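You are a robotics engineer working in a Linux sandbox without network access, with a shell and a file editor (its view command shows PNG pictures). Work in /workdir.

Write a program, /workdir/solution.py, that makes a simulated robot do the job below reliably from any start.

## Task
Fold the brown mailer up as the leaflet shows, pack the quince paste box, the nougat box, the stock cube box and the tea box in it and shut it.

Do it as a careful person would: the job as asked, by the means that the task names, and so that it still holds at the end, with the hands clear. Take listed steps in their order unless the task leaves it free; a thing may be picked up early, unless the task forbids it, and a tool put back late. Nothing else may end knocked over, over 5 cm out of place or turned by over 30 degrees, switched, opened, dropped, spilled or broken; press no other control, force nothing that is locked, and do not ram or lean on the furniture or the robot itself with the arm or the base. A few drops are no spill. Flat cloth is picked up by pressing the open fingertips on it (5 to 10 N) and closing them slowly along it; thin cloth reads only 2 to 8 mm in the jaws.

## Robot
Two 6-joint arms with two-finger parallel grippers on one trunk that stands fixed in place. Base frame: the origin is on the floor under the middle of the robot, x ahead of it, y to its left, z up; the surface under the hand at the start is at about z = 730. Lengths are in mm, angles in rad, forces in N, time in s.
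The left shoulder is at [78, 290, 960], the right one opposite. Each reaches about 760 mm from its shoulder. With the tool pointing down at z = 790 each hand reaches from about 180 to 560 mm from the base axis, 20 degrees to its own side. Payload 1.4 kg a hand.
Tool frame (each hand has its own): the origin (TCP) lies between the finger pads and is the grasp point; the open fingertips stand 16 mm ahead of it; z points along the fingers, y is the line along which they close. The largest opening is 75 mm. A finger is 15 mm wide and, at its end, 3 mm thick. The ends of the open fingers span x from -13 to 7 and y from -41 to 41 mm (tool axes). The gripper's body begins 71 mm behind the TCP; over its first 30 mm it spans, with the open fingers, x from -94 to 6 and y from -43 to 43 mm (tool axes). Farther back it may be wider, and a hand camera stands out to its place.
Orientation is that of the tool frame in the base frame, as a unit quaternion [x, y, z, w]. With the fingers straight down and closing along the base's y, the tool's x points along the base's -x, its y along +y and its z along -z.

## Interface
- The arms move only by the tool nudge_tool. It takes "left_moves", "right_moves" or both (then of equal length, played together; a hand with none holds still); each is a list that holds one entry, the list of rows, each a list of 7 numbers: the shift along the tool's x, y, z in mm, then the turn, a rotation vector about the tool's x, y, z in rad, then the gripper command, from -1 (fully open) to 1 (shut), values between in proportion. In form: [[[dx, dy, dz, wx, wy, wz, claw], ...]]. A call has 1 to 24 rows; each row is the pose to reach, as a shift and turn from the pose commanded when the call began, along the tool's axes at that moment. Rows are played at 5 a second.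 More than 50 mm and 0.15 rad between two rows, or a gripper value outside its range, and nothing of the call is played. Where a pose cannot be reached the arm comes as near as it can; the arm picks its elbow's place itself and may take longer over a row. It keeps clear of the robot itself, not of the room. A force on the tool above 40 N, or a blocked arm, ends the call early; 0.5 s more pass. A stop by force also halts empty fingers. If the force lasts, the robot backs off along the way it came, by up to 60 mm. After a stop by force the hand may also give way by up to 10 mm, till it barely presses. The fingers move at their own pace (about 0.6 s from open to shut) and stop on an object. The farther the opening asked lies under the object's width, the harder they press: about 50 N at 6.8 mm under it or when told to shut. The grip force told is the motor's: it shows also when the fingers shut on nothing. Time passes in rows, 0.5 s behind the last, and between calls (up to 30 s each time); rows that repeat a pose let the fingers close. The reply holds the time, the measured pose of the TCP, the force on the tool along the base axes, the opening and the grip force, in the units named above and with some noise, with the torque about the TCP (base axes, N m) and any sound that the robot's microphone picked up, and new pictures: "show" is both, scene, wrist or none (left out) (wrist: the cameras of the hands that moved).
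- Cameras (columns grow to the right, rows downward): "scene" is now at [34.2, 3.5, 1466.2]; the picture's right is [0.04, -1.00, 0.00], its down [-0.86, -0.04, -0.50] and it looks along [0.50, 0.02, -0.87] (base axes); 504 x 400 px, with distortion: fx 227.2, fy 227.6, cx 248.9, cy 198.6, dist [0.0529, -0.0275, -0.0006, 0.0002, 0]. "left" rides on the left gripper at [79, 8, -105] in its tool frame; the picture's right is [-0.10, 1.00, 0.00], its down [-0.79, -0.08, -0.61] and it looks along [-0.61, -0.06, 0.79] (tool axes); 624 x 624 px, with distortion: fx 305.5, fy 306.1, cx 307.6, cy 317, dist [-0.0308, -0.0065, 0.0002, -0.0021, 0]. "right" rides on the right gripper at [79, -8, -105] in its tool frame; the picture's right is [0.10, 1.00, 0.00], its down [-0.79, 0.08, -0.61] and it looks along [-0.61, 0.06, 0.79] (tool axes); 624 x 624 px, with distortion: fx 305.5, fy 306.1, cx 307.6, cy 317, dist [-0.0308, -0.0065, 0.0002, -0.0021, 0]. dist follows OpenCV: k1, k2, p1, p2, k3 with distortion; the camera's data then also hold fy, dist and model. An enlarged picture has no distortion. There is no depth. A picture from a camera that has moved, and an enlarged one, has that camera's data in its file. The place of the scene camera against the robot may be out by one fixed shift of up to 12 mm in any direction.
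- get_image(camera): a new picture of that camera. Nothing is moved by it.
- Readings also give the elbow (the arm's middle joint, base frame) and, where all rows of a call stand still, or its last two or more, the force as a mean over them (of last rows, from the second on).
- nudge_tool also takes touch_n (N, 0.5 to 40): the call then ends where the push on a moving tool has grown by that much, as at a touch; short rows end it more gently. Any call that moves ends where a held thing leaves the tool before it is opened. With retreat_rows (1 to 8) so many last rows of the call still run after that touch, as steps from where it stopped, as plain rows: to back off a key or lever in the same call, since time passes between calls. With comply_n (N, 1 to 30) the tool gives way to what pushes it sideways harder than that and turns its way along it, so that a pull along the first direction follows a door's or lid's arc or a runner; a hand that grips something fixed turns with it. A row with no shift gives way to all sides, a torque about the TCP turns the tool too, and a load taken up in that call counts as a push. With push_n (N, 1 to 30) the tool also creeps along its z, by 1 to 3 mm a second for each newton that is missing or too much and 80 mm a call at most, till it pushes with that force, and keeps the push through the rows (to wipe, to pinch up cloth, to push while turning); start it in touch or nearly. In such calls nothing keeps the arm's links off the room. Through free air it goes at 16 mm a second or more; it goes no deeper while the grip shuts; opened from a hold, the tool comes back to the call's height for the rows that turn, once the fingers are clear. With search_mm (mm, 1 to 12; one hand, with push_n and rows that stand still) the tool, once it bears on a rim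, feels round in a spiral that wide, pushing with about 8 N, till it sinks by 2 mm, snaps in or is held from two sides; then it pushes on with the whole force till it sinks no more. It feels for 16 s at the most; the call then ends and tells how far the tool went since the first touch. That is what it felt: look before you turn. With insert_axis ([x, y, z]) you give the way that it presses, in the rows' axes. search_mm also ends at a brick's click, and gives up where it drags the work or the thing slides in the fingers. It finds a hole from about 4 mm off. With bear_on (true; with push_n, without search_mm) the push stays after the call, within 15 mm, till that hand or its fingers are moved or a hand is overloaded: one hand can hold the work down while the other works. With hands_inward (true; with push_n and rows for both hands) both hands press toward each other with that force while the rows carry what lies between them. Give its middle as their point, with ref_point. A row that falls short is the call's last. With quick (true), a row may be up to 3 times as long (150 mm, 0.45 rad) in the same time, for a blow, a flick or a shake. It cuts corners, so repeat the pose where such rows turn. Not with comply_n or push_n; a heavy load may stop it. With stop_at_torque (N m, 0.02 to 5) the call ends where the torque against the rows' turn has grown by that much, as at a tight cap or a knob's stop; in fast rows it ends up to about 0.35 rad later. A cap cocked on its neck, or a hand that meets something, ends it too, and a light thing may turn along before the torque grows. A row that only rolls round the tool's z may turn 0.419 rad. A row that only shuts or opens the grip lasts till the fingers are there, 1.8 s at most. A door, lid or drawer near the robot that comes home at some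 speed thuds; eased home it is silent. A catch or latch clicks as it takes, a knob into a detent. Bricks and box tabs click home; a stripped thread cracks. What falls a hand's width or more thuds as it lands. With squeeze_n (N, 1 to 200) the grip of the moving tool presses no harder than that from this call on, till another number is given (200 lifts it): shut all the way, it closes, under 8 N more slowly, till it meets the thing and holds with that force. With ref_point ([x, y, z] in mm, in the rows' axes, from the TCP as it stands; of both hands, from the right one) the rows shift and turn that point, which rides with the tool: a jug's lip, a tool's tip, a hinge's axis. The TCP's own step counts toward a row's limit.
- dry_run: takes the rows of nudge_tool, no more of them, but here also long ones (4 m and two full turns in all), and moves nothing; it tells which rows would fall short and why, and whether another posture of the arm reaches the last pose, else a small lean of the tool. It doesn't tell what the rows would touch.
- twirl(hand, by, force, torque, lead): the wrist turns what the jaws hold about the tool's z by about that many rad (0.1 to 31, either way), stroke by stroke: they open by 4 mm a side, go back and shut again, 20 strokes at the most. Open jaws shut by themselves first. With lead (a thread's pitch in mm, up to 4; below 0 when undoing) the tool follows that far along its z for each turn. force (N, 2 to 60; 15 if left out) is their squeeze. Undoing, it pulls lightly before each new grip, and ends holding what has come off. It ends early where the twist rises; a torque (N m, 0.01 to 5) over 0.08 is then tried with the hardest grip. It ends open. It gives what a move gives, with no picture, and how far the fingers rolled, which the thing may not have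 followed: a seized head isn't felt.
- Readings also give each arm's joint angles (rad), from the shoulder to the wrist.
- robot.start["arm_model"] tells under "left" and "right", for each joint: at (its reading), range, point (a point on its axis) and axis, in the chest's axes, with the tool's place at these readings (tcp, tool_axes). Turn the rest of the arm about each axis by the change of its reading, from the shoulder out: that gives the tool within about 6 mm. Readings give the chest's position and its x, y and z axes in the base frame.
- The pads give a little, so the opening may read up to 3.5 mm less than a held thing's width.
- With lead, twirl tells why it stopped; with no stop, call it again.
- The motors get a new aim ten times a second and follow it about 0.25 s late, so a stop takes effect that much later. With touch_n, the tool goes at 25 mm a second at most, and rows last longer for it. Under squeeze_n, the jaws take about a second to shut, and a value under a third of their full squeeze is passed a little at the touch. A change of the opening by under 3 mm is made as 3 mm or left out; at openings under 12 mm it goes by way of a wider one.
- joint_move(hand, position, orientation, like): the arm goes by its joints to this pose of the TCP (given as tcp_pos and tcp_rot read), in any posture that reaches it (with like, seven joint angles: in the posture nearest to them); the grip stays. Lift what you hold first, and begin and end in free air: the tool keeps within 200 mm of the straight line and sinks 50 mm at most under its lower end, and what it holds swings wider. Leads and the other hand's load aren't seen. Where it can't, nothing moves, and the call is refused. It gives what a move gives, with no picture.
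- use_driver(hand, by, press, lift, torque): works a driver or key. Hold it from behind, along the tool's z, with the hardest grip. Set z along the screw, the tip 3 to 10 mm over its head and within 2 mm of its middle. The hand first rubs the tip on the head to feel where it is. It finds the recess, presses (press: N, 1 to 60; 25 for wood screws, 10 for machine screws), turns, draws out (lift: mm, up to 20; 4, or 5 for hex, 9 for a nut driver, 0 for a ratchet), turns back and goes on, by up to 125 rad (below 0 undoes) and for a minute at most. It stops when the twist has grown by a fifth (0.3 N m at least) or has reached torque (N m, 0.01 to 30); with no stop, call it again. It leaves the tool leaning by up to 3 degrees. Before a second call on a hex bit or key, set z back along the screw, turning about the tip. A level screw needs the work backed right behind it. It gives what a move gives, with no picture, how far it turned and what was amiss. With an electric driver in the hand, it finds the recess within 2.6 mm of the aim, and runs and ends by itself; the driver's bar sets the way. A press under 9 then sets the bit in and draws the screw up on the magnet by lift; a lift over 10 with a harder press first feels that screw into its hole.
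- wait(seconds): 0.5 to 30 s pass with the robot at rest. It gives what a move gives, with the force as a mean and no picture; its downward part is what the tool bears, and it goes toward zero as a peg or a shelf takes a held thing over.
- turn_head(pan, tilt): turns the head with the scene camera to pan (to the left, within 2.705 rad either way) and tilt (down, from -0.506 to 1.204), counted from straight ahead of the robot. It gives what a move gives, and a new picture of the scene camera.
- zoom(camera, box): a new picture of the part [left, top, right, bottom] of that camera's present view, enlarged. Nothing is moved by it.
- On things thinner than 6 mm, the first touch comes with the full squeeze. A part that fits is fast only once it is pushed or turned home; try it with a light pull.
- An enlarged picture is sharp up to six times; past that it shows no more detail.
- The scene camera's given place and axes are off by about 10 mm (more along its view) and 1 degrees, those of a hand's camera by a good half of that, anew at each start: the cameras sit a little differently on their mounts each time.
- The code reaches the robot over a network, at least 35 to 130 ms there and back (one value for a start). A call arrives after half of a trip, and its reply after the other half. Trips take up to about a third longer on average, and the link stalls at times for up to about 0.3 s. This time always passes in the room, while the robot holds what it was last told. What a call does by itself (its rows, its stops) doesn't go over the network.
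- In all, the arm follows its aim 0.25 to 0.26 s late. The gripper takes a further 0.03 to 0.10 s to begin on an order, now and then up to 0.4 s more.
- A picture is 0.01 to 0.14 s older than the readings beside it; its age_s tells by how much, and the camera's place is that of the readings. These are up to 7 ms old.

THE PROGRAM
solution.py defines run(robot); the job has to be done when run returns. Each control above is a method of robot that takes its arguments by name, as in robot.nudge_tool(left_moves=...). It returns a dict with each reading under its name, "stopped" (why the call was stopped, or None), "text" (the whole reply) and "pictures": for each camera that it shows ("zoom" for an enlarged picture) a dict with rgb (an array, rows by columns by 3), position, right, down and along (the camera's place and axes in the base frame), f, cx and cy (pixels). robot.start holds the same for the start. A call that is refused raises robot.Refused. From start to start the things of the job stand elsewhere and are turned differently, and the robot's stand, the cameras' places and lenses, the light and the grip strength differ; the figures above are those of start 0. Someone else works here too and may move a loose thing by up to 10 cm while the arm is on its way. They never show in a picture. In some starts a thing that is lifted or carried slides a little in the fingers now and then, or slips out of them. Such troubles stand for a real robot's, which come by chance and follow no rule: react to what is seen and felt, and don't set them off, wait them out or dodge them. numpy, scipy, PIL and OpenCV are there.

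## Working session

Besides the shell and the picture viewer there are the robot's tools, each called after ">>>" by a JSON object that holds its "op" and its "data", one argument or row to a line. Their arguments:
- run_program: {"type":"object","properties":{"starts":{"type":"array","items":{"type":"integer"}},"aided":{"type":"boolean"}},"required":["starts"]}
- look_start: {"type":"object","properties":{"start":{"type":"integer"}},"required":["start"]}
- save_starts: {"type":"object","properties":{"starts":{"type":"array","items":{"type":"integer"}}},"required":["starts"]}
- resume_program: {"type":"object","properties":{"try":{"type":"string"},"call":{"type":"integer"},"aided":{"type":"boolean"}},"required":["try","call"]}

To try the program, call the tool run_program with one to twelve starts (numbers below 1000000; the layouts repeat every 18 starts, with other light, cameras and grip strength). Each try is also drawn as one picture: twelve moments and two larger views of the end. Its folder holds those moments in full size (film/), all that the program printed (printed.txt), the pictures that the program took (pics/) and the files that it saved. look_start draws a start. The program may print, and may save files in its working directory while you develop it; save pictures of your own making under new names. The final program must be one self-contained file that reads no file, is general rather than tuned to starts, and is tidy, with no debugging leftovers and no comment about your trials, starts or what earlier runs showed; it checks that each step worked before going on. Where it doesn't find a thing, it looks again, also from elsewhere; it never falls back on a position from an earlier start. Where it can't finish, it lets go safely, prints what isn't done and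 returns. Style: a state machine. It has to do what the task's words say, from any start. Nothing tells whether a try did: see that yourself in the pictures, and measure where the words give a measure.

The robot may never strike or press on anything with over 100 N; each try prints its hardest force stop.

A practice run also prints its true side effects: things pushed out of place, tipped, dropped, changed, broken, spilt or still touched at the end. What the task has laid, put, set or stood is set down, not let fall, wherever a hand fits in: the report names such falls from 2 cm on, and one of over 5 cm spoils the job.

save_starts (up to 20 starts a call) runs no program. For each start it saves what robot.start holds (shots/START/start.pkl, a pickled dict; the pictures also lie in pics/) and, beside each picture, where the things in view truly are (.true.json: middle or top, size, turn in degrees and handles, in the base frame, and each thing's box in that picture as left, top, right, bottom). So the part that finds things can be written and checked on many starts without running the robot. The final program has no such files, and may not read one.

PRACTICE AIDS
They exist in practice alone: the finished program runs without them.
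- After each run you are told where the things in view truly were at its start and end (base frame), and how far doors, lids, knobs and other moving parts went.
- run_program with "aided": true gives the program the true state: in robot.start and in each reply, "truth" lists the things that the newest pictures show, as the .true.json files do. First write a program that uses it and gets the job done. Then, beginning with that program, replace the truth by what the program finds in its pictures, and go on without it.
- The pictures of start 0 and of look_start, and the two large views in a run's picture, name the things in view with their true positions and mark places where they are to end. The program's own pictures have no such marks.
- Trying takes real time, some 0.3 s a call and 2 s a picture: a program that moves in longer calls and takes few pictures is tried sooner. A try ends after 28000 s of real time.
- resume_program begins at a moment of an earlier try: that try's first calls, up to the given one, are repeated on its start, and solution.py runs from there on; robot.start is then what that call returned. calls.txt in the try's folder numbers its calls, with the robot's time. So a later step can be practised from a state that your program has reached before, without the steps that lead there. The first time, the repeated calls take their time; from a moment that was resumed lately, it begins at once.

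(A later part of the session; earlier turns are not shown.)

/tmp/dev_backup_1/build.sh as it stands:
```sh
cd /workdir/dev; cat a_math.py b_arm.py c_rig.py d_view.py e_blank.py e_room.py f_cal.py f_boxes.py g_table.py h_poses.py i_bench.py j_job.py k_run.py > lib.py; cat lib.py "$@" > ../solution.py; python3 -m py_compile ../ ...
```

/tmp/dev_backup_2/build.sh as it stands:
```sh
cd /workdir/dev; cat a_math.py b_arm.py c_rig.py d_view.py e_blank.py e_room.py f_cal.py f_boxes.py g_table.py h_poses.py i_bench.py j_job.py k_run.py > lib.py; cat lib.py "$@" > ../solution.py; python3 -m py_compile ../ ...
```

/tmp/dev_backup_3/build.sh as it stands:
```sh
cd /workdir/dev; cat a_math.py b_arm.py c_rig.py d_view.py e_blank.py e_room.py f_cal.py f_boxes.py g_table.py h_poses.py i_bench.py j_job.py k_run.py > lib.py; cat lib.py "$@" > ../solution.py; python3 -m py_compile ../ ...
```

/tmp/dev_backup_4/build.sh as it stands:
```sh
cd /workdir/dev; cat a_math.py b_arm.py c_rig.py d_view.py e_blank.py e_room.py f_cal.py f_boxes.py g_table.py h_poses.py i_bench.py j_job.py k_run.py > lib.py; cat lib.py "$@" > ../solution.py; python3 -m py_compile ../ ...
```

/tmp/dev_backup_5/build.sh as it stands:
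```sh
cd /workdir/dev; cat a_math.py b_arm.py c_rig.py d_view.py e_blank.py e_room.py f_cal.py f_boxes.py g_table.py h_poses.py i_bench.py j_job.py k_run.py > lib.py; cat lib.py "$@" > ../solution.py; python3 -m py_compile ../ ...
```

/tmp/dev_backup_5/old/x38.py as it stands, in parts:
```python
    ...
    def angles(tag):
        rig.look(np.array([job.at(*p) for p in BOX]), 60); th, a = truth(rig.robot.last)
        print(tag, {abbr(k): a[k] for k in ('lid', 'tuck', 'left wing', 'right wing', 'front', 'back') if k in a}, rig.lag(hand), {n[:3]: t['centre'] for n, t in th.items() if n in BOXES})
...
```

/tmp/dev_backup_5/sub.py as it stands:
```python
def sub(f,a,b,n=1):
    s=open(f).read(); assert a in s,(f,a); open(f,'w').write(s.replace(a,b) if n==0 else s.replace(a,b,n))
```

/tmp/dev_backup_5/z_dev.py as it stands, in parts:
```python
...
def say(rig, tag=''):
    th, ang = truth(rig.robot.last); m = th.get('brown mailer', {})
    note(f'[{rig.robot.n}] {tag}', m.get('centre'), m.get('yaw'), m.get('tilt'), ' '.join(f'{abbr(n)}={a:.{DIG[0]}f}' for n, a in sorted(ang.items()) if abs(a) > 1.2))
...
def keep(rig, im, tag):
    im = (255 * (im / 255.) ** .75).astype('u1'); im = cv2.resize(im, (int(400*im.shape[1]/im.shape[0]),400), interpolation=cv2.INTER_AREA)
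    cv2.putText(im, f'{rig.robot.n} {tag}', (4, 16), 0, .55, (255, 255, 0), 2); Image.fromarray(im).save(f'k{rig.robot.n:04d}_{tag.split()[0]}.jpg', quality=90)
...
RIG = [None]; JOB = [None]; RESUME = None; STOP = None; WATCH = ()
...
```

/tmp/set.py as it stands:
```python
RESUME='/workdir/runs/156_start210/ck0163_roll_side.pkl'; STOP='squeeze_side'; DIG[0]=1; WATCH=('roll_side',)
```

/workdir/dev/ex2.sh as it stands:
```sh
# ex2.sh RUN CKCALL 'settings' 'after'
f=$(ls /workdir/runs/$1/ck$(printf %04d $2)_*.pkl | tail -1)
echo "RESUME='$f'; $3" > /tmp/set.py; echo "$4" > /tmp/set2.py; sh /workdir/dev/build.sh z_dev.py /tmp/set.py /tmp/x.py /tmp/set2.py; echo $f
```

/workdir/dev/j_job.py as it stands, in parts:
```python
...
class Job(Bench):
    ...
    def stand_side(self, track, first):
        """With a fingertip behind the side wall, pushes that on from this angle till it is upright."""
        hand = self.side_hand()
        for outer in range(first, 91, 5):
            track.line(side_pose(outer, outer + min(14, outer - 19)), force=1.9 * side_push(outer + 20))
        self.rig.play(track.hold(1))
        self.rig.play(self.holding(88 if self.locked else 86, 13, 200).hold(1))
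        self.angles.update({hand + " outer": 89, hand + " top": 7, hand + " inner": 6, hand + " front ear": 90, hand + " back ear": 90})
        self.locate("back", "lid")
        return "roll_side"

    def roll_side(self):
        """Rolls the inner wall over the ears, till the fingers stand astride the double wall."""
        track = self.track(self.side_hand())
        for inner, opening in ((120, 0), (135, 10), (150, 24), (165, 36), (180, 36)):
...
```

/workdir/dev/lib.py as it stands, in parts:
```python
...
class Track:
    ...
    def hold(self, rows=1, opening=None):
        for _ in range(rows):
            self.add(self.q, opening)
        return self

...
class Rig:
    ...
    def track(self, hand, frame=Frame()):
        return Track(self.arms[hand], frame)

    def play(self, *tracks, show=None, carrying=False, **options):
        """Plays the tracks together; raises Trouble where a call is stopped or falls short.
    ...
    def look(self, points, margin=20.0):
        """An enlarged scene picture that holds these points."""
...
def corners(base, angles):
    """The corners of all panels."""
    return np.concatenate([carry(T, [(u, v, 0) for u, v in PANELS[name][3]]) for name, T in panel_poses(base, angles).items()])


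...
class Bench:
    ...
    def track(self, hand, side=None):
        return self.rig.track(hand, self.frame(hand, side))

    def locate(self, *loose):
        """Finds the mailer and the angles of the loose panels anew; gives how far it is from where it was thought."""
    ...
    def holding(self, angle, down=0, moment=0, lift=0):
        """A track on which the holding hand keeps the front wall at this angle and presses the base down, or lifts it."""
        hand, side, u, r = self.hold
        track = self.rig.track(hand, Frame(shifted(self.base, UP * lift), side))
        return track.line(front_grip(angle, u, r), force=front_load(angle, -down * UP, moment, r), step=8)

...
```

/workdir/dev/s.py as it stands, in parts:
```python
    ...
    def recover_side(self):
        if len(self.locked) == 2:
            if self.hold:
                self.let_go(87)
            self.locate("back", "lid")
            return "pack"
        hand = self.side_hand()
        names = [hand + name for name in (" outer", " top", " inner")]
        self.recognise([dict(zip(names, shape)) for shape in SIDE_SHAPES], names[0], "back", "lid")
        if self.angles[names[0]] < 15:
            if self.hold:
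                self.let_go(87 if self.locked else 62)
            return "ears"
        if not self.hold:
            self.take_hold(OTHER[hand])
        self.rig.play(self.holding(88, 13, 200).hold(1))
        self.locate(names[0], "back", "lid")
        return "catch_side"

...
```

```bash
cd /workdir/dev; cat c_rig.py
```

```text
# ---------------------------------------------------------------- both arms

def room_between(a, b):
    return (np.linalg.norm(a[:, None, :3] - b[None, :, :3], axis=2) - a[:, None, 3] - b[None, :, 3]).min()


def wrench(force):
    """A force, with or without a moment, as six numbers."""
    return np.r_[force, np.zeros(6 - len(force))]


def row_of(start, aim, opening):
    step = inv(start) @ aim
    return [*step[:3, 3].tolist(), *log(step[:3, :3]).tolist(), 1 - opening / 37.5]


class Frame:
    """Axes in which tool poses and forces are given; with side -1 they are mirrored from right to left."""

    def __init__(self, origin=np.eye(4), side=1):
        self.origin, self.side = origin @ np.diag([side, 1, 1, 1.0]), side

    def pose(self, T):
        return self.origin @ T @ np.diag([1, self.side, 1, 1.0])

    def load(self, force):
        R, force = self.origin[:3, :3], wrench(force)
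        return np.r_[R @ force[:3], self.side * R @ force[3:]]


class Track:
    """A motion of one hand under construction: rows of joint readings, finger opening and fingertip force."""

    def __init__(self, arm, frame=Frame()):
        self.arm, self.frame, self.rows = arm, frame, []
        self.q, self.opening, self.force = arm.q, arm.opening, arm.force

    def add(self, q, opening=None, force=None):
        self.q = q
        self.opening = self.opening if opening is None else opening
        self.force = self.force if force is None else force
        self.rows.append((self.q, self.opening, self.force))
        return self

    def hold(self, rows=1, opening=None):
        for _ in range(rows):
            self.add(self.q, opening)
        return self

    def press(self, force, rows=3):
        """Changes the force evenly, staying in place."""
        for f in np.linspace(self.force, self.frame.load(force), rows + 1)[1:]:
            self.add(self.q, force=f)
        return self

    def line(self, *poses, step=30.0, turn=0.11, opening=None, force=None):
        """Straight lines through the poses; the opening and the force change evenly along the first one."""
        for B in map(self.frame.pose, poses):
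            A, first = self.arm.tool(self.q), np.r_[self.opening, self.force]
            last = np.r_[self.opening if opening is None else opening, self.force if force is None else self.frame.load(force)]
            distance, angle = gap(A, B)
            n = max(1, math.ceil(max(distance / step, angle / turn) - 1e-3))
            for i in range(1, n + 1):
                now = first + (last - first) * i / n
                self.add(self.arm.joints_for(blend(A, B, i / n), self.q), now[0], now[1:])
        return self

    def swing(self, goal, opening=None):
        """A move joint by joint to these joint readings."""
        first = self.q
        tools = [self.arm.nominal(first + (goal - first) * t) for t in np.linspace(0, 1, 9)]
        pace = max(max(d / 38, a / 0.115) for d, a in (gap(A, B) for A, B in zip(tools, tools[1:])))
        n = max(1, math.ceil(8 * max(pace, np.abs(goal - first).max() / 8 / 0.2)))
        for i in range(1, n + 1):
            self.add(first + (goal - first) * i / n, opening)
        return self


class Rig:
    """Sends tracks to the robot, making up for joint friction, and takes pictures."""

    def __init__(self, robot):
        self.robot, self.reply, self.clicks = robot, robot.start, 0
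        self.arms = {hand: Arm(hand, robot.start) for hand in SIDE}
        self.scene = {k: v for k, v in robot.start["pictures"]["scene"].items() if k != "rgb"}
        self.size = robot.start["pictures"]["scene"]["rgb"].shape[1::-1]
        self.eye, self.white = camera_pose(self.scene), {}      # the table's tint in each hand's camera

    def track(self, hand, frame=Frame()):
        return Track(self.arms[hand], frame)

    def play(self, *tracks, show=None, carrying=False, **options):
        """Plays the tracks together; raises Trouble where a call is stopped or falls short.

        Card that gives way between the fingers stops a call like a dropped thing, a crease that snaps stops it like a
        blow, and a single row may be out of reach; a few times over, the rows then go on."""
        tracks = [t for t in tracks if t.rows]
        sent = {hand: arm.aim for hand, arm in self.arms.items()}
        rows, patience = self.aims(tracks), 8
        while rows:
            part = self.in_steps(sent, rows)
            moves = {hand + "_moves": [[row_of(sent[hand], *row[hand]) for row, _ in part]] for hand in rows[0]}
            rows = rows[part[-1][1]:]
            self.reply = self.listen(self.robot.nudge_tool(**moves, **options, show=show if show and not rows else "none"))
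            options = {}
            sent.update({hand: aim for hand, (aim, _) in part[-1][0].items()})
            why = self.reply["stopped"] or "".join(re.findall("out of reach.*", self.reply["text"]))
            if not why:
                continue
            self.anchor(*SIDE)
            row, costs = re.search(r"row (\d+)", why), {"out of reach": 3} if carrying else {"out of reach": 2, "held thing": 1, "force": 4}
            patience -= next((cost for word, cost in costs.items() if word in why and row), 9)
            if patience < 0:
                self.take_over()
                raise Trouble("a move was cut short: " + why)
            sent = {hand: read_pose(self.reply, hand) for hand in SIDE}
            played = [row for row, _ in part]
            nearest = np.argmin([max(gap(sent[hand], aim)[0] for hand, (aim, _) in row.items()) for row in played[:int(row.group(1))]])
            first = nearest if "force" in why else min(int(row.group(1)), len(played) - 1)
            still = {hand: (arm.aim, arm.opening) for hand, arm in self.arms.items()}
            rows = [{**still, **row} for row in played[first:] + rows]
        return self.reply

    @staticmethod
    def in_steps(sent, rows):
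        """The first rows cut into steps that a row may take, each with the number of rows done by it."""
        part, before = [], sent
        for done, row in enumerate(rows):
            n = math.ceil(max(max(d / 48, a / 0.143, 1) for d, a in (gap(before[hand], row[hand][0]) for hand in row)))
            part += [({hand: (blend(before[hand], aim, j / n), w) for hand, (aim, w) in row.items()}, done + (j == n))
                     for j in range(1, n + 1)]
            before = {hand: aim for hand, (aim, _) in row.items()}
        return part[:24]

    @staticmethod
    def aims(tracks):
        """Row by row, the pose and opening to command for each hand."""
        rows = []
        for i in range(max((len(t.rows) for t in tracks), default=0)):
            for track in tracks:
                arm = track.arm
                arm.q, arm.opening, arm.force = track.rows[min(i, len(track.rows) - 1)]
                q = arm.q + arm.strain(arm.q, arm.force) + arm.trim
                arm.lead = np.clip(arm.lead + (q - arm.sent) / (0.5 * FRICTION), -1, 1)
                arm.sent, arm.aim = q, arm.nominal(q + FRICTION * arm.lead)
            rows.append({t.arm.hand: (t.arm.aim, t.arm.opening) for t in tracks})
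        return rows

    def listen(self, reply):
        self.clicks += sum(line.count("click") for line in reply["text"].split("\n") if line.startswith("heard"))
        return reply

    def rest(self, seconds):
        self.reply = self.listen(self.robot.wait(seconds=seconds))

    def anchor(self, *hands):
        """Commands the poses last read: rows count from the pose commanded, which is not told at the start or after a stop."""
        for hand in hands:
            try:
                self.listen(self.robot.joint_move(hand=hand, position=self.reply[hand + "_tcp_pos"],
                                                  orientation=self.reply[hand + "_tcp_rot"], like=self.reply[hand + "_joint angles"]))
            except self.robot.Refused:
                pass

    def take_over(self):
        """Goes on from where the arms read to be."""
        for arm in self.arms.values():
            arm.q, arm.aim = arm.read_joints(self.reply), read_pose(self.reply, arm.hand)
            arm.sent, arm.lead, arm.force, arm.trim = arm.q, np.zeros(6), np.zeros(6), np.zeros(6)

    def correct(self, hand, gain=0.7):
        """From the next row on, aims the joints past their goals by a share of what they last fell short."""
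        arm = self.arms[hand]
        arm.trim = np.clip(arm.trim + gain * (arm.q - arm.read_joints(self.reply)), -TRIM, TRIM)

    def where(self, hand):
        """The true pose of the tool by the last readings."""
        arm = self.arms[hand]
        return arm.tool(arm.read_joints(self.reply))

    def width(self, hand):
        return self.reply[hand + "_gripper_width"]

    def squeezes(self, hand):
        return self.reply[hand + "_finger_force"] > 10

    def lag(self, hand):
        """How far the tool is from where it is wanted."""
        return self.where(hand)[:3, 3] - self.arms[hand].tool()[:3, 3]

    def look(self, points, margin=20.0):
        """An enlarged scene picture that holds these points."""
        corners = np.concatenate([np.reshape(points, (-1, 3)) + d for d in np.r_[np.eye(3), -np.eye(3)] * margin])
        xy = project(self.scene, self.eye, corners)
        size = np.array(self.size, float)
        half = size / 2 * np.clip((np.ptp(xy, axis=0) / size).max(), 1 / 6, 1)
        middle = np.clip((xy.min(0) + xy.max(0)) / 2, half, size - half)
        box = np.r_[middle - half, middle + half].round().astype(int).tolist()
        balls = np.concatenate([arm.balls(arm.q, arm.opening) for arm in self.arms.values()])
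        return View(self.robot.zoom(camera="scene", box=box)["pictures"]["zoom"], self.eye, balls)

    def hand_view(self, hand):
        """The picture of that hand's camera in the last reply."""
        arm = self.arms[hand]
        view = View(self.reply["pictures"][hand], self.where(hand) @ arm.lens, white=self.white.get(hand))
        view.joints = arm.read_joints(self.reply)
        return view
```

```bash
cd /workdir/dev; cat > /tmp/x.py <<'E'
_restore = restore
def restore(robot, path):
    job, state = _restore(robot, path); RIG[0], JOB[0] = job.rig, job; rig = job.rig
    rig.reply = robot.start
    def see(tag):
        v = rig.look(corners(job.base, job.angles), 40); say(rig, tag); keep(rig, v.rgb, tag)
    see('start')
    for a, d, m in HOLDS:
        rig.play(job.holding(a, d, m).hold(2)); see(f'hold {a} {d} {m}')
    return job, state
HOLDS = ()
E
sh ex2.sh 156_start210 163 "STOP='roll_side'; DIG[0]=1" "HOLDS=((90,13,300),(94,13,400),(98,13,500),(86,13,200),(80,8,0))"
```

```text
/workdir/runs/156_start210/ck0163_roll_side.pkl
```

>>> {"op": "resume_program", "data": {
  "try": "156_start210",
  "call": 163,
  "aided": true
}}

```text
start 210: the program ran to its end; ended at 351 s after 12 calls; force stops 0; side effects: ob box front is still touched; ob box right inner is still touched; picture: runs/169_start210/film.png
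truly, at the start (base frame, mm): brown mailer middle [519.0, 24.0, 732.0], turned 49.0 degrees; quince paste box middle [614.0, 389.0, 739.0], turned 148.0 degrees; brown mailer inside top [516.0, 26.0, 733.0], turned 49.0 degrees; nougat box middle [420.0, -191.0, 739.0], turned -179.0 degrees; stock cube box middle [472.0, 487.0, 739.0], turned 33.0 degrees; tea box middle [624.0, -183.0, 739.0], turned -166.0 degrees; brown mailer right lid wing middle [462.0, 216.0, 732.0], turned to 0.0 degrees (shut 90.0, open 0.0); brown mailer tuck flap middle [332.0, 187.0, 731.0], turned to 0.0 degrees (shut 90.0, open 0.0); brown mailer lid middle [392.0, 134.0, 732.0], turned to 0.0 degrees (shut 90.0, open 0.0); brown mailer right back ear middle [535.0, 169.0, 732.0], turned to 0.0 degrees (shut 90.0, open 0.0); brown mailer back wall middle [455.0, 79.0, 732.0], turned to -0.0 degrees (shut 90.0, open 0.0); brown mailer left lid wing middle [321.0, 53.0, 732.0], turned to 0.0 degrees (shut 90.0, open 0.0); brown mailer right outer wall middle [603.0, 119.0, 732.0], turned to 0.0 degrees (shut 90.0, open 0.0); brown mailer right wall top middle [624.0, 143.0, 732.0], turned to 0.0 degrees (shut 90.0, open 0.0); brown mailer left back ear middle [378.0, -12.0, 732.0], turned to 0.0 degrees (shut 90.0, open 0.0); brown mailer right inner wall middle [644.0, 167.0, 732.0], turned to 0.0 degrees (shut 90.0, open 0.0)
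truly, at the end (base frame, mm): brown mailer middle [431.0, 16.0, 732.0], turned -86.0 degrees; brown mailer inside top [435.0, 16.0, 733.0], turned -86.0 degrees; nougat box middle [495.0, -435.0, 739.0], turned -178.0 degrees; tea box middle [363.0, -437.0, 739.0], turned -178.0 degrees; brown mailer right inner wall middle [438.0, -78.0, 823.0], turned to 2.7 degrees (shut 90.0, open 0.0); brown mailer right wall top middle [438.0, -81.0, 792.0], turned to 3.5 degrees (shut 90.0, open 0.0); brown mailer left front ear middle [360.0, 131.0, 758.0], turned to 0.0 degrees (shut 90.0, open 0.0); brown mailer front wall middle [369.0, 11.0, 759.0], turned to 78.7 degrees (shut 90.0, open 0.0); brown mailer right front ear middle [401.0, -81.0, 763.0], turned to 89.9 degrees (shut 90.0, open 0.0); brown mailer right outer wall middle [438.0, -82.0, 760.0], turned to 90.3 degrees (shut 90.0, open 0.0); brown mailer right back ear middle [473.0, -76.0, 762.0], turned to 89.9 degrees (shut 90.0, open 0.0); brown mailer right lid wing middle [511.0, -86.0, 844.0], turned to -1.1 degrees (shut 90.0, open 0.0); brown mailer left outer wall middle [421.0, 143.0, 732.0], turned to 0.6 degrees (shut 90.0, open 0.0); brown mailer left wall top middle [418.0, 175.0, 732.0], turned to 0.2 degrees (shut 90.0, open 0.0); brown mailer back wall middle [491.0, 21.0, 760.0], turned to 82.7 degrees (shut 90.0, open 0.0); brown mailer lid middle [502.0, 22.0, 843.0], turned to -0.9 degrees (shut 90.0, open 0.0)
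truly, parts that move: brown mailer right lid wing turns from 90 (shut) to 0 (open) degrees: 0 at the start, -1.2 to 0 on the way, -1.1 at the end; brown mailer tuck flap turns from 90 (shut) to 0 (open) degrees: 0 at the start, 0 to 0 on the way, 0 at the end; brown mailer lid turns from 90 (shut) to 0 (open) degrees: 0 at the start, -1 to 0 on the way, -0.9 at the end; brown mailer right back ear turns from 90 (shut) to 0 (open) degrees: 0 at the start, 0 to 90 on the way, 89.9 at the end; brown mailer back wall turns from 90 (shut) to 0 (open) degrees: -0 at the start, -0 to 83.9 on the way, 82.7 at the end; brown mailer left lid wing turns from 90 (shut) to 0 (open) degrees: 0 at the start, 0 to 0 on the way, 0 at the end; brown mailer right outer wall turns from 90 (shut) to 0 (open) degrees: 0 at the start, 0 to 90.4 on the way, 90.3 at the end; brown mailer right wall top turns from 90 (shut) to 0 (open) degrees: 0 at the start, 0 to 4.9 on the way, 3.5 at the end
```

```bash
cd /workdir/dev; d=$(ls -dt /workdir/runs/*_start* | head -1); grep -v agree $d/log.txt | cut -c1-200
```

```text
[164] start [426.0, 15.0, 733.0] -85.0 1 back=78.7 front=87.2 Rbe=90.0 Rfe=90.0 Rinner=3.4 Router=90.4 Rtop=4.9
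[165]   restore l:3 w=2.2/58 lag=[ 0 -2 -2] F=[ 1 -2 12] r:0 w=0.0/40 lag=[ 0 -1 -2] F=[ 2 -1  0]
[166] hold 90 13 300 [426.0, 15.0, 733.0] -85.0 1 back=78.9 front=90.8 Rbe=90.0 Rfe=90.0 Rinner=3.4 Router=90.4 Rtop=4.6
[167]   restore l:3 w=2.2/58 lag=[ 0 -2 -2] F=[-1 -3 13] r:0 w=0.0/40 lag=[ 0 -1 -2] F=[ 1  0 -1]
[168] hold 94 13 400 [426.0, 15.0, 731.0] -85.0 0 back=83.5 front=92.5 Rbe=90.0 Rfe=90.0 Rinner=3.1 Router=90.4 Rtop=4.1
[169]   restore l:3 w=3.0/58 lag=[0 1 0] F=[-1 -5 13] r:0 w=0.0/41 lag=[ 0  0 -2] F=[ 2  1 -2]
[170] hold 98 13 500 [431.0, 16.0, 732.0] -86.0 1 back=83.9 front=92.6 Rbe=90.0 Rfe=90.0 Rinner=2.9 Router=90.4 Rtop=3.9
[171]   restore l:4 w=2.2/58 lag=[-1  2 -2] F=[ 2  2 12] r:0 w=0.0/40 lag=[ 0 -1 -2] F=[ 1 -1 -2]
[172] hold 86 13 200 [431.0, 16.0, 732.0] -86.0 0 back=82.8 front=85.0 Rbe=89.9 Rfe=89.9 Rinner=2.8 Router=90.4 Rtop=3.6
[173]   restore l:3 w=2.2/58 lag=[ 1  2 -1] F=[1 2 5] r:0 w=0.0/41 lag=[ 0 -1 -1] F=[ 1 -1  0]
[174] hold 80 8 0 [431.0, 16.0, 732.0] -86.0 0 back=82.7 front=78.7 Rbe=89.9 Rfe=89.9 Rinner=2.7 Router=90.3 Rtop=3.5
== roll_side call 174 t=350 cpu=1
[175] END [431.0, 16.0, 732.0] -86.0 0 back=82.7 front=78.7 Rbe=89.9 Rfe=89.9 Rinner=2.7 Router=90.3 Rtop=3.5
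time 350.5
```

```bash
cd /workdir/dev; cat > /tmp/e.py <<'E'
from sub import sub
sub('j_job.py', '''        self.rig.play(track.hold(1))
        self.rig.play(self.holding(88 if self.locked else 86, 13, 200).hold(1))
        self.angles.update({hand + " outer": 89, hand + " top": 7, hand + " inner": 6, hand + " front ear": 90, hand + " back ear": 90})
        self.locate("back", "lid")
        return "roll_side"
''', '''        self.rig.play(track.hold(1))
        self.angles.update({hand + " outer": 89, hand + " top": 7, hand + " inner": 6, hand + " front ear": 90, hand + " back ear": 90})
        if not self.locked:                         # the front ear presses the base flat, and the leg sets the back wall up
            self.rig.play(self.holding(95, 13, 420).hold(2))
            self.angles["back"] = 83
        self.rig.play(self.holding(88, 13, 200).hold(1))
        self.locate("back", "lid")
        return "roll_side"
''')
sub('j_job.py', '''        self.rig.play(self.holding(88 if self.locked else 86, 13, 200).hold(1))
        self.locate(*self.loose)''', '''        self.rig.play(self.holding(88, 13, 200).hold(1))
        self.locate(*self.loose)''')
E
PYTHONPATH=. python3 /tmp/e.py; echo "WATCH=('roll_side',); DIG[0]=0" > /tmp/set.py; sh build.sh z_dev.py /tmp/set.py; cat sm.py
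```

```text
"""one line per run: states reached, troubles, final angles"""
import sys,glob,re
for r in sys.argv[1:]:
    for d in sorted(glob.glob(f'/workdir/runs/{r}*')):
        L=open(d+'/log.txt').read().split('\n')
        st=[l.split()[1]+':'+l.split()[3] for l in L if l.startswith('== ')]
        cnt={}
        for s in st: cnt.setdefault(s.split(':')[0],[]).append(s.split(':')[1])
        print(d.split('/')[-1],' '.join(k+':'+','.join(v) for k,v in cnt.items() if k not in('survey','lay_out')))
        for l in L:
            if l.startswith('!!') or 'FAIL' in l or ' END' in l or 'thud' in l or ('stopped' in l and 'held thing' not in l) or 'out of reach' in l: print('    ',l[:210])
```

>>> {"op": "run_program", "data": {
  "starts": [210,215,216,217,218,219],
  "aided": true
}}

```text
start 210: the program ran to its end; ended at 810 s after 379 calls; force stops 0; side effects: none; picture: runs/170_start210/film.png
truly, at the start (base frame, mm): brown mailer middle [519.0, 24.0, 732.0], turned 49.0 degrees; quince paste box middle [614.0, 389.0, 739.0], turned 148.0 degrees; brown mailer inside top [516.0, 26.0, 733.0], turned 49.0 degrees; nougat box middle [420.0, -191.0, 739.0], turned -179.0 degrees; stock cube box middle [472.0, 487.0, 739.0], turned 33.0 degrees; tea box middle [624.0, -183.0, 739.0], turned -166.0 degrees; brown mailer right lid wing middle [462.0, 216.0, 732.0], turned to 0.0 degrees (shut 90.0, open 0.0); brown mailer tuck flap middle [332.0, 187.0, 731.0], turned to 0.0 degrees (shut 90.0, open 0.0); brown mailer lid middle [392.0, 134.0, 732.0], turned to 0.0 degrees (shut 90.0, open 0.0); brown mailer right back ear middle [535.0, 169.0, 732.0], turned to 0.0 degrees (shut 90.0, open 0.0); brown mailer back wall middle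 [455.0, 79.0, 732.0], turned to -0.0 degrees (shut 90.0, open 0.0); brown mailer left lid wing middle [321.0, 53.0, 732.0], turned to 0.0 degrees (shut 90.0, open 0.0); brown mailer right outer wall middle [603.0, 119.0, 732.0], turned to 0.0 degrees (shut 90.0, open 0.0); brown mailer right wall top middle [624.0, 143.0, 732.0], turned to 0.0 degrees (shut 90.0, open 0.0); brown mailer left back ear middle [378.0, -12.0, 732.0], turned to 0.0 degrees (shut 90.0, open 0.0); brown mailer right inner wall middle [644.0, 167.0, 732.0], turned to 0.0 degrees (shut 90.0, open 0.0)
truly, at the end (base frame, mm): brown mailer middle [405.0, 1.0, 731.0], turned -90.0 degrees; stock cube box middle [434.0, 0.0, 761.0], turned -89.0 degrees; brown mailer right wall top middle [406.0, -94.0, 788.0], turned to 91.7 degrees (shut 90.0, open 0.0); brown mailer left wall top middle [405.0, 97.0, 788.0], turned to 92.8 degrees (shut 90.0, open 0.0); brown mailer right front ear middle [374.0, -94.0, 759.0], turned to 89.5 degrees (shut 90.0, open 0.0); brown mailer right outer wall middle [406.0, -97.0, 760.0], turned to 89.5 degrees (shut 90.0, open 0.0); brown mailer left outer wall middle [405.0, 100.0, 760.0], turned to 89.5 degrees (shut 90.0, open 0.0); brown mailer right inner wall middle [406.0, -90.0, 760.0], turned to 87.5 degrees (shut 90.0, open 0.0); brown mailer left inner wall middle [405.0, 93.0, 760.0], turned to 86.5 degrees (shut 90.0, open 0.0); brown mailer right lid wing middle [406.0, -86.0, 765.0], turned to 88.9 degrees (shut 90.0, open 0.0); brown mailer left lid wing middle [405.0, 89.0, 765.0], turned to 88.9 degrees (shut 90.0, open 0.0)
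truly, parts that move: brown mailer right lid wing turns from 90 (shut) to 0 (open) degrees: 0 at the start, -1.2 to 163.5 on the way, 88.9 at the end; brown mailer tuck flap turns from 90 (shut) to 0 (open) degrees: 0 at the start, -0.2 to 138.7 on the way, 88.5 at the end; brown mailer lid turns from 90 (shut) to 0 (open) degrees: 0 at the start, -1.4 to 91.1 on the way, 91.1 at the end; brown mailer right back ear turns from 90 (shut) to 0 (open) degrees: 0 at the start, 0 to 91.7 on the way, 89.5 at the end; brown mailer back wall turns from 90 (shut) to 0 (open) degrees: -0 at the start, -0 to 138.8 on the way, 91.3 at the end; brown mailer left lid wing turns from 90 (shut) to 0 (open) degrees: 0 at the start, -4.5 to 165.1 on the way, 88.9 at the end; brown mailer right outer wall turns from 90 (shut) to 0 (open) degrees: 0 at the start, -2.3 to 90.6 on the way, 89.5 at the end; brown mailer right wall top turns from 90 (shut) to 0 (open) degrees: 0 at the start, 0 to 93.7 on the way, 91.7 at the end
!! 266 pack a move was cut short: stopped in row 7 (left hand): the held thing left the tool; the commanded pose is now th pack:2007,lay_in:2020,fine:2420,play:398
pack: a move was cut short: stopped in row 7 (left hand): the held thing left the tool; the commanded pose is now the measured one
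The mailer is folded, packed and shut.

start 215: the program ran to its end; ended at 802 s after 382 calls; force stops 0; side effects: none; picture: runs/170_start215/film.png
truly, at the start (base frame, mm): brown mailer middle [317.0, 74.0, 731.0], turned -79.0 degrees; quince paste box middle [451.0, 347.0, 739.0], turned -64.0 degrees; brown mailer inside top [321.0, 75.0, 733.0], turned -79.0 degrees; nougat box middle [286.0, -312.0, 739.0], turned 72.0 degrees; stock cube box middle [260.0, 424.0, 739.0], turned 1.0 degrees; tea box middle [490.0, -204.0, 739.0], turned -142.0 degrees; brown mailer left outer wall middle [294.0, 199.0, 731.0], turned to -0.0 degrees (shut 90.0, open 0.0); brown mailer left back ear middle [377.0, 207.0, 731.0], turned to 0.0 degrees (shut 90.0, open 0.0); brown mailer left wall top middle [288.0, 230.0, 731.0], turned to 0.0 degrees (shut 90.0, open 0.0); brown mailer left inner wall middle [282.0, 261.0, 731.0], turned to 0.0 degrees (shut 90.0, open 0.0); brown mailer left front ear middle [213.0, 176.0, 731.0], turned to -0.0 degrees (shut 90.0, open 0.0); brown mailer left lid wing middle [464.0, 212.0, 731.0], turned to 0.0 degrees (shut 90.0, open 0.0); brown mailer back wall middle [401.0, 90.0, 731.0], turned to -0.0 degrees (shut 90.0, open 0.0); brown mailer right front ear middle [257.0, -59.0, 731.0], turned to -0.0 degrees (shut 90.0, open 0.0); brown mailer right outer wall middle [341.0, -51.0, 731.0], turned to -0.0 degrees (shut 90.0, open 0.0); brown mailer right wall top middle [347.0, -82.0, 731.0], turned to 0.0 degrees (shut 90.0, open 0.0)
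truly, at the end (base frame, mm): brown mailer middle [400.0, 2.0, 731.0], turned -93.0 degrees; stock cube box middle [429.0, -8.0, 761.0], turned -93.0 degrees; brown mailer right wall top middle [395.0, -93.0, 788.0], turned to 92.2 degrees (shut 90.0, open 0.0); brown mailer left wall top middle [405.0, 97.0, 788.0], turned to 91.5 degrees (shut 90.0, open 0.0); brown mailer right front ear middle [363.0, -91.0, 759.0], turned to 89.5 degrees (shut 90.0, open 0.0); brown mailer right outer wall middle [395.0, -96.0, 760.0], turned to 89.5 degrees (shut 90.0, open 0.0); brown mailer left outer wall middle [405.0, 101.0, 760.0], turned to 89.5 degrees (shut 90.0, open 0.0); brown mailer right inner wall middle [396.0, -89.0, 760.0], turned to 87.0 degrees (shut 90.0, open 0.0); brown mailer right lid wing middle [396.0, -85.0, 765.0], turned to 89.5 degrees (shut 90.0, open 0.0); brown mailer left inner wall middle [405.0, 94.0, 760.0], turned to 87.8 degrees (shut 90.0, open 0.0); brown mailer left lid wing middle [405.0, 90.0, 765.0], turned to 88.9 degrees (shut 90.0, open 0.0)
truly, parts that move: brown mailer left outer wall turns from 90 (shut) to 0 (open) degrees: -0 at the start, -2.3 to 90.6 on the way, 89.5 at the end; brown mailer left back ear turns from 90 (shut) to 0 (open) degrees: 0 at the start, 0 to 91.4 on the way, 89.5 at the end; brown mailer left wall top turns from 90 (shut) to 0 (open) degrees: 0 at the start, 0 to 92.8 on the way, 91.5 at the end; brown mailer left inner wall turns from 90 (shut) to 0 (open) degrees: 0 at the start, 0 to 104.2 on the way, 87.8 at the end; brown mailer left front ear turns from 90 (shut) to 0 (open) degrees: -0 at the start, -0 to 92.2 on the way, 89.5 at the end; brown mailer left lid wing turns from 90 (shut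) to 0 (open) degrees: 0 at the start, -1.2 to 163 on the way, 88.9 at the end; brown mailer back wall turns from 90 (shut) to 0 (open) degrees: -0 at the start, -0.1 to 138.2 on the way, 91.3 at the end; brown mailer right front ear turns from 90 (shut) to 0 (open) degrees: -0 at the start, -0 to 90.6 on the way, 89.5 at the end
The mailer is folded, packed and shut.

start 216: the program ran to its end; ended at 813 s after 397 calls; force stops 0; side effects: none; picture: runs/170_start216/film.png
truly, at the start (base frame, mm): brown mailer middle [421.0, 82.0, 731.0], turned -114.0 degrees; quince paste box middle [622.0, 264.0, 739.0], turned 128.0 degrees; brown mailer inside top [425.0, 80.0, 733.0], turned -114.0 degrees; nougat box middle [327.0, -226.0, 739.0], turned -121.0 degrees; stock cube box middle [480.0, 388.0, 739.0], turned 26.0 degrees; tea box middle [563.0, -261.0, 739.0], turned 83.0 degrees; brown mailer right inner wall middle [344.0, -92.0, 731.0], turned to 0.0 degrees (shut 90.0, open 0.0); brown mailer right wall top middle [357.0, -64.0, 731.0], turned to 0.0 degrees (shut 90.0, open 0.0); brown mailer right outer wall middle [370.0, -35.0, 731.0], turned to -0.0 degrees (shut 90.0, open 0.0); brown mailer right front ear middle [296.0, 6.0, 731.0], turned to -0.0 degrees (shut 90.0, open 0.0); brown mailer right back ear middle [449.0, -62.0, 731.0], turned to 0.0 degrees (shut 90.0, open 0.0); brown mailer front wall middle [343.0, 116.0, 731.0], turned to 0.0 degrees (shut 90.0, open 0.0); brown mailer left front ear middle [393.0, 225.0, 731.0], turned to -0.0 degrees (shut 90.0, open 0.0); brown mailer right lid wing middle [532.0, -86.0, 731.0], turned to 0.0 degrees (shut 90.0, open 0.0); brown mailer left outer wall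 middle [472.0, 198.0, 731.0], turned to -0.0 degrees (shut 90.0, open 0.0); brown mailer left wall top middle [485.0, 227.0, 731.0], turned to 0.0 degrees (shut 90.0, open 0.0)
truly, at the end (base frame, mm): brown mailer middle [407.0, 11.0, 731.0], turned -90.0 degrees; stock cube box middle [436.0, 5.0, 761.0], turned -90.0 degrees; brown mailer left wall top middle [407.0, 106.0, 788.0], turned to 91.9 degrees (shut 90.0, open 0.0); brown mailer left front ear middle [375.0, 106.0, 759.0], turned to 89.5 degrees (shut 90.0, open 0.0); brown mailer right wall top middle [406.0, -84.0, 788.0], turned to 92.9 degrees (shut 90.0, open 0.0); brown mailer left outer wall middle [407.0, 109.0, 760.0], turned to 89.5 degrees (shut 90.0, open 0.0); brown mailer right front ear middle [374.0, -84.0, 759.0], turned to 89.5 degrees (shut 90.0, open 0.0); brown mailer left inner wall middle [407.0, 102.0, 760.0], turned to 87.3 degrees (shut 90.0, open 0.0); brown mailer left lid wing middle [407.0, 98.0, 765.0], turned to 88.9 degrees (shut 90.0, open 0.0); brown mailer right outer wall middle [406.0, -88.0, 760.0], turned to 89.5 degrees (shut 90.0, open 0.0)
truly, parts that move: brown mailer right inner wall turns from 90 (shut) to 0 (open) degrees: 0 at the start, 0 to 103.5 on the way, 86.4 at the end; brown mailer right wall top turns from 90 (shut) to 0 (open) degrees: 0 at the start, 0 to 99.3 on the way, 92.9 at the end; brown mailer right outer wall turns from 90 (shut) to 0 (open) degrees: -0 at the start, -1.4 to 90.5 on the way, 89.5 at the end; brown mailer right front ear turns from 90 (shut) to 0 (open) degrees: -0 at the start, -0 to 92.3 on the way, 89.5 at the end; brown mailer right back ear turns from 90 (shut) to 0 (open) degrees: 0 at the start, -96.6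 to 162.1 on the way, 89.5 at the end; brown mailer front wall turns from 90 (shut) to 0 (open) degrees: 0 at the start, -2.7 to 120.6 on the way, 89.1 at the end; brown mailer left front ear turns from 90 (shut) to 0 (open) degrees: -0 at the start, -0 to 90.2 on the way, 89.5 at the end; brown mailer right lid wing turns from 90 (shut) to 0 (open) degrees: 0 at the start, -3 to 163.7 on the way, 88.9 at the end
!! 212 squeeze_side the fingers are not astride the right side wall squeeze_side:1905
squeeze_side: the fingers are not astride the right side wall
The mailer is folded, packed and shut.

start 217: the program ran to its end; ended at 806 s after 401 calls; force stops 1, the hardest at 40 N; side effects: none; picture: runs/170_start217/film.png
truly, at the start (base frame, mm): brown mailer middle [349.0, -27.0, 731.0], turned -55.0 degrees; quince paste box middle [424.0, 271.0, 739.0], turned -38.0 degrees; brown mailer inside top [353.0, -25.0, 733.0], turned -55.0 degrees; nougat box middle [302.0, -347.0, 739.0], turned -103.0 degrees; stock cube box middle [315.0, 303.0, 739.0], turned 126.0 degrees; tea box middle [489.0, -282.0, 739.0], turned 179.0 degrees; brown mailer right front ear middle [351.0, -173.0, 731.0], turned to -0.0 degrees (shut 90.0, open 0.0); brown mailer left outer wall middle [276.0, 77.0, 731.0], turned to -0.0 degrees (shut 90.0, open 0.0); brown mailer left back ear middle [348.0, 119.0, 731.0], turned to 0.0 degrees (shut 90.0, open 0.0); brown mailer left wall top middle [257.0, 103.0, 731.0], turned to 0.0 degrees (shut 90.0, open 0.0); brown mailer right outer wall middle [423.0, -130.0, 731.0], turned to -0.0 degrees (shut 90.0, open 0.0); brown mailer right wall top middle [441.0, -156.0, 731.0], turned to 0.0 degrees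 (shut 90.0, open 0.0); brown mailer left inner wall middle [239.0, 128.0, 731.0], turned to 0.0 degrees (shut 90.0, open 0.0); brown mailer right inner wall middle [460.0, -182.0, 731.0], turned to 0.0 degrees (shut 90.0, open 0.0); brown mailer front wall middle [280.0, -76.0, 731.0], turned to 0.0 degrees (shut 90.0, open 0.0); brown mailer back wall middle [419.0, 22.0, 731.0], turned to -0.0 degrees (shut 90.0, open 0.0)
truly, at the end (base frame, mm): brown mailer middle [402.0, 1.0, 731.0], turned -92.0 degrees; stock cube box middle [431.0, -5.0, 761.0], turned -92.0 degrees; brown mailer right wall top middle [398.0, -95.0, 788.0], turned to 91.5 degrees (shut 90.0, open 0.0); brown mailer left wall top middle [405.0, 96.0, 788.0], turned to 92.3 degrees (shut 90.0, open 0.0); brown mailer right front ear middle [366.0, -93.0, 759.0], turned to 89.5 degrees (shut 90.0, open 0.0); brown mailer right outer wall middle [398.0, -98.0, 760.0], turned to 89.5 degrees (shut 90.0, open 0.0); brown mailer left front ear middle [373.0, 97.0, 759.0], turned to 89.5 degrees (shut 90.0, open 0.0); brown mailer left outer wall middle [406.0, 99.0, 760.0], turned to 89.5 degrees (shut 90.0, open 0.0); brown mailer right inner wall middle [398.0, -91.0, 760.0], turned to 87.8 degrees (shut 90.0, open 0.0); brown mailer right lid wing middle [398.0, -87.0, 765.0], turned to 88.9 degrees (shut 90.0, open 0.0); brown mailer left inner wall middle [405.0, 92.0, 760.0], turned to 87.0 degrees (shut 90.0, open 0.0); brown mailer left lid wing middle [405.0, 88.0, 765.0], turned to 88.9 degrees (shut 90.0, open 0.0)
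truly, parts that move: brown mailer right front ear turns from 90 (shut) to 0 (open) degrees: -0 at the start, -0 to 91.8 on the way, 89.5 at the end; brown mailer left outer wall turns from 90 (shut) to 0 (open) degrees: -0 at the start, -9.2 to 90.5 on the way, 89.5 at the end; brown mailer left back ear turns from 90 (shut) to 0 (open) degrees: 0 at the start, -96.5 to 161.7 on the way, 89.5 at the end; brown mailer left wall top turns from 90 (shut) to 0 (open) degrees: 0 at the start, 0 to 98.2 on the way, 92.3 at the end; brown mailer right outer wall turns from 90 (shut) to 0 (open) degrees: -0 at the start, -1.8 to 90.5 on the way, 89.5 at the end; brown mailer right wall top turns from 90 (shut) to 0 (open) degrees: 0 at the start, -0.1 to 92.6 on the way, 91.5 at the end; brown mailer left inner wall turns from 90 (shut) to 0 (open) degrees: 0 at the start, 0 to 108.4 on the way, 87 at the end; brown mailer right inner wall turns from 90 (shut) to 0 (open) degrees: 0 at the start, -0.1 to 106.8 on the way, 87.8 at the end
!! 42 clear a move was cut short: stopped in row 3 (left hand): the held thing left the tool; the commanded pose is now th 663,put_aside:1654,pick:1459,take_up:1470,fine:2420,play:398
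clear: a move was cut short: stopped in row 3 (left hand): the held thing left the tool; the commanded pose is now the measured one
The mailer is folded, packed and shut.

start 218: the program ran to its end; ended at 809 s after 383 calls; force stops 0; side effects: none; picture: runs/170_start218/film.png
truly, at the start (base frame, mm): brown mailer middle [437.0, -49.0, 731.0], turned -47.0 degrees; quince paste box middle [552.0, 295.0, 739.0], turned 179.0 degrees; brown mailer inside top [440.0, -46.0, 733.0], turned -47.0 degrees; nougat box middle [373.0, -368.0, 739.0], turned 141.0 degrees; stock cube box middle [420.0, 352.0, 739.0], turned -148.0 degrees; tea box middle [556.0, -388.0, 739.0], turned -171.0 degrees; brown mailer front wall middle [375.0, -107.0, 731.0], turned to 0.0 degrees (shut 90.0, open 0.0); brown mailer right front ear middle [458.0, -193.0, 731.0], turned to -0.0 degrees (shut 90.0, open 0.0); brown mailer left inner wall middle [306.0, 89.0, 731.0], turned to 0.0 degrees (shut 90.0, open 0.0); brown mailer left wall top middle [328.0, 67.0, 731.0], turned to 0.0 degrees (shut 90.0, open 0.0); brown mailer left outer wall middle [350.0, 43.0, 731.0], turned to -0.0 degrees (shut 90.0, open 0.0); brown mailer left back ear middle [415.0, 96.0, 731.0], turned to 0.0 degrees (shut 90.0, open 0.0); brown mailer left front ear middle [294.0, -19.0, 731.0], turned to -0.0 degrees (shut 90.0, open 0.0); brown mailer right outer wall middle [524.0, -141.0, 731.0], turned to -0.0 degrees (shut 90.0, open 0.0); brown mailer right wall top middle [546.0, -164.0, 731.0], turned to 0.0 degrees (shut 90.0, open 0.0); brown mailer right inner wall middle [568.0, -187.0, 731.0], turned to 0.0 degrees (shut 90.0, open 0.0)
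truly, at the end (base frame, mm): brown mailer middle [398.0, -5.0, 731.0], turned -92.0 degrees; stock cube box middle [427.0, -20.0, 761.0], turned 88.0 degrees; brown mailer right wall top middle [395.0, -100.0, 788.0], turned to 91.7 degrees (shut 90.0, open 0.0); brown mailer left wall top middle [401.0, 90.0, 788.0], turned to 92.2 degrees (shut 90.0, open 0.0); brown mailer right front ear middle [363.0, -99.0, 759.0], turned to 89.5 degrees (shut 90.0, open 0.0); brown mailer right outer wall middle [395.0, -103.0, 760.0], turned to 89.5 degrees (shut 90.0, open 0.0); brown mailer left outer wall middle [401.0, 94.0, 760.0], turned to 89.5 degrees (shut 90.0, open 0.0); brown mailer right inner wall middle [395.0, -96.0, 760.0], turned to 87.6 degrees (shut 90.0, open 0.0); brown mailer right lid wing middle [396.0, -92.0, 765.0], turned to 90.3 degrees (shut 90.0, open 0.0); brown mailer left inner wall middle [401.0, 86.0, 760.0], turned to 87.0 degrees (shut 90.0, open 0.0); brown mailer left lid wing middle [401.0, 82.0, 765.0], turned to 89.6 degrees (shut 90.0, open 0.0)
truly, parts that move: brown mailer front wall turns from 90 (shut) to 0 (open) degrees: 0 at the start, -3.7 to 120.3 on the way, 89.1 at the end; brown mailer right front ear turns from 90 (shut) to 0 (open) degrees: -0 at the start, -0 to 92.7 on the way, 89.5 at the end; brown mailer left inner wall turns from 90 (shut) to 0 (open) degrees: 0 at the start, 0 to 100 on the way, 87 at the end; brown mailer left wall top turns from 90 (shut) to 0 (open) degrees: 0 at the start, 0 to 97.9 on the way, 92.2 at the end; brown mailer left outer wall turns from 90 (shut) to 0 (open) degrees: -0 at the start, -0.5 to 90.4 on the way, 89.5 at the end; brown mailer left back ear turns from 90 (shut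) to 0 (open) degrees: 0 at the start, -95.2 to 156.8 on the way, 89.5 at the end; brown mailer left front ear turns from 90 (shut) to 0 (open) degrees: -0 at the start, -0 to 90.1 on the way, 89.5 at the end; brown mailer right outer wall turns from 90 (shut) to 0 (open) degrees: -0 at the start, -2.3 to 90.6 on the way, 89.5 at the end
The mailer is folded, packed and shut.

start 219: the program ran to its end; ended at 774 s after 346 calls; force stops 0; side effects: none; picture: runs/170_start219/film.png
truly, at the start (base frame, mm): brown mailer middle [303.0, 139.0, 731.0], turned -120.0 degrees; quince paste box middle [483.0, 420.0, 739.0], turned 169.0 degrees; brown mailer inside top [307.0, 137.0, 733.0], turned -120.0 degrees; nougat box middle [272.0, -265.0, 739.0], turned -69.0 degrees; stock cube box middle [306.0, 436.0, 739.0], turned -131.0 degrees; tea box middle [496.0, -188.0, 739.0], turned 177.0 degrees; brown mailer right back ear middle [317.0, -7.0, 731.0], turned to 0.0 degrees (shut 90.0, open 0.0); brown mailer right wall top middle [225.0, 1.0, 731.0], turned to 0.0 degrees (shut 90.0, open 0.0); brown mailer right outer wall middle [240.0, 28.0, 731.0], turned to -0.0 degrees (shut 90.0, open 0.0); brown mailer right inner wall middle [209.0, -27.0, 731.0], turned to 0.0 degrees (shut 90.0, open 0.0); brown mailer right lid wing middle [397.0, -39.0, 731.0], turned to 0.0 degrees (shut 90.0, open 0.0); brown mailer right front ear middle [171.0, 76.0, 731.0], turned to -0.0 degrees (shut 90.0, open 0.0); brown mailer left front ear middle [289.0, 284.0, 731.0], turned to -0.0 degrees (shut 90.0, open 0.0); brown mailer back wall middle [377.0, 97.0, 731.0], turned to -0.0 degrees (shut 90.0, open 0.0); brown mailer left outer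 wall middle [366.0, 249.0, 731.0], turned to -0.0 degrees (shut 90.0, open 0.0); brown mailer left wall top middle [381.0, 277.0, 731.0], turned to 0.0 degrees (shut 90.0, open 0.0)
truly, at the end (base frame, mm): brown mailer middle [406.0, 0.0, 731.0], turned -91.0 degrees; stock cube box middle [435.0, -6.0, 761.0], turned 89.0 degrees; brown mailer right wall top middle [405.0, -95.0, 788.0], turned to 92.3 degrees (shut 90.0, open 0.0); brown mailer left wall top middle [408.0, 95.0, 789.0], turned to 88.7 degrees (shut 90.0, open 0.0); brown mailer right front ear middle [373.0, -95.0, 759.0], turned to 89.5 degrees (shut 90.0, open 0.0); brown mailer left front ear middle [376.0, 96.0, 759.0], turned to 89.5 degrees (shut 90.0, open 0.0); brown mailer right outer wall middle [405.0, -98.0, 760.0], turned to 89.5 degrees (shut 90.0, open 0.0); brown mailer left outer wall middle [408.0, 99.0, 760.0], turned to 89.5 degrees (shut 90.0, open 0.0); brown mailer right inner wall middle [405.0, -91.0, 760.0], turned to 87.0 degrees (shut 90.0, open 0.0); brown mailer right lid wing middle [405.0, -87.0, 765.0], turned to 89.4 degrees (shut 90.0, open 0.0); brown mailer left inner wall middle [408.0, 91.0, 761.0], turned to 90.6 degrees (shut 90.0, open 0.0); brown mailer left lid wing middle [408.0, 87.0, 765.0], turned to 88.9 degrees (shut 90.0, open 0.0)
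truly, parts that move: brown mailer right back ear turns from 90 (shut) to 0 (open) degrees: 0 at the start, -95.8 to 160.9 on the way, 89.5 at the end; brown mailer right wall top turns from 90 (shut) to 0 (open) degrees: 0 at the start, 0 to 98.3 on the way, 92.3 at the end; brown mailer right outer wall turns from 90 (shut) to 0 (open) degrees: -0 at the start, -2.1 to 90.4 on the way, 89.5 at the end; brown mailer right inner wall turns from 90 (shut) to 0 (open) degrees: 0 at the start, -0.1 to 109.8 on the way, 87 at the end; brown mailer right lid wing turns from 90 (shut) to 0 (open) degrees: 0 at the start, -3.1 to 163 on the way, 89.4 at the end; brown mailer right front ear turns from 90 (shut) to 0 (open) degrees: -0 at the start, -0 to 90.4 on the way, 89.5 at the end; brown mailer left front ear turns from 90 (shut) to 0 (open) degrees: -0 at the start, -0 to 91 on the way, 89.5 at the end; brown mailer back wall turns from 90 (shut) to 0 (open) degrees: -0 at the start, -0.1 to 138.1 on the way, 91.3 at the end
The mailer is folded, packed and shut.
```

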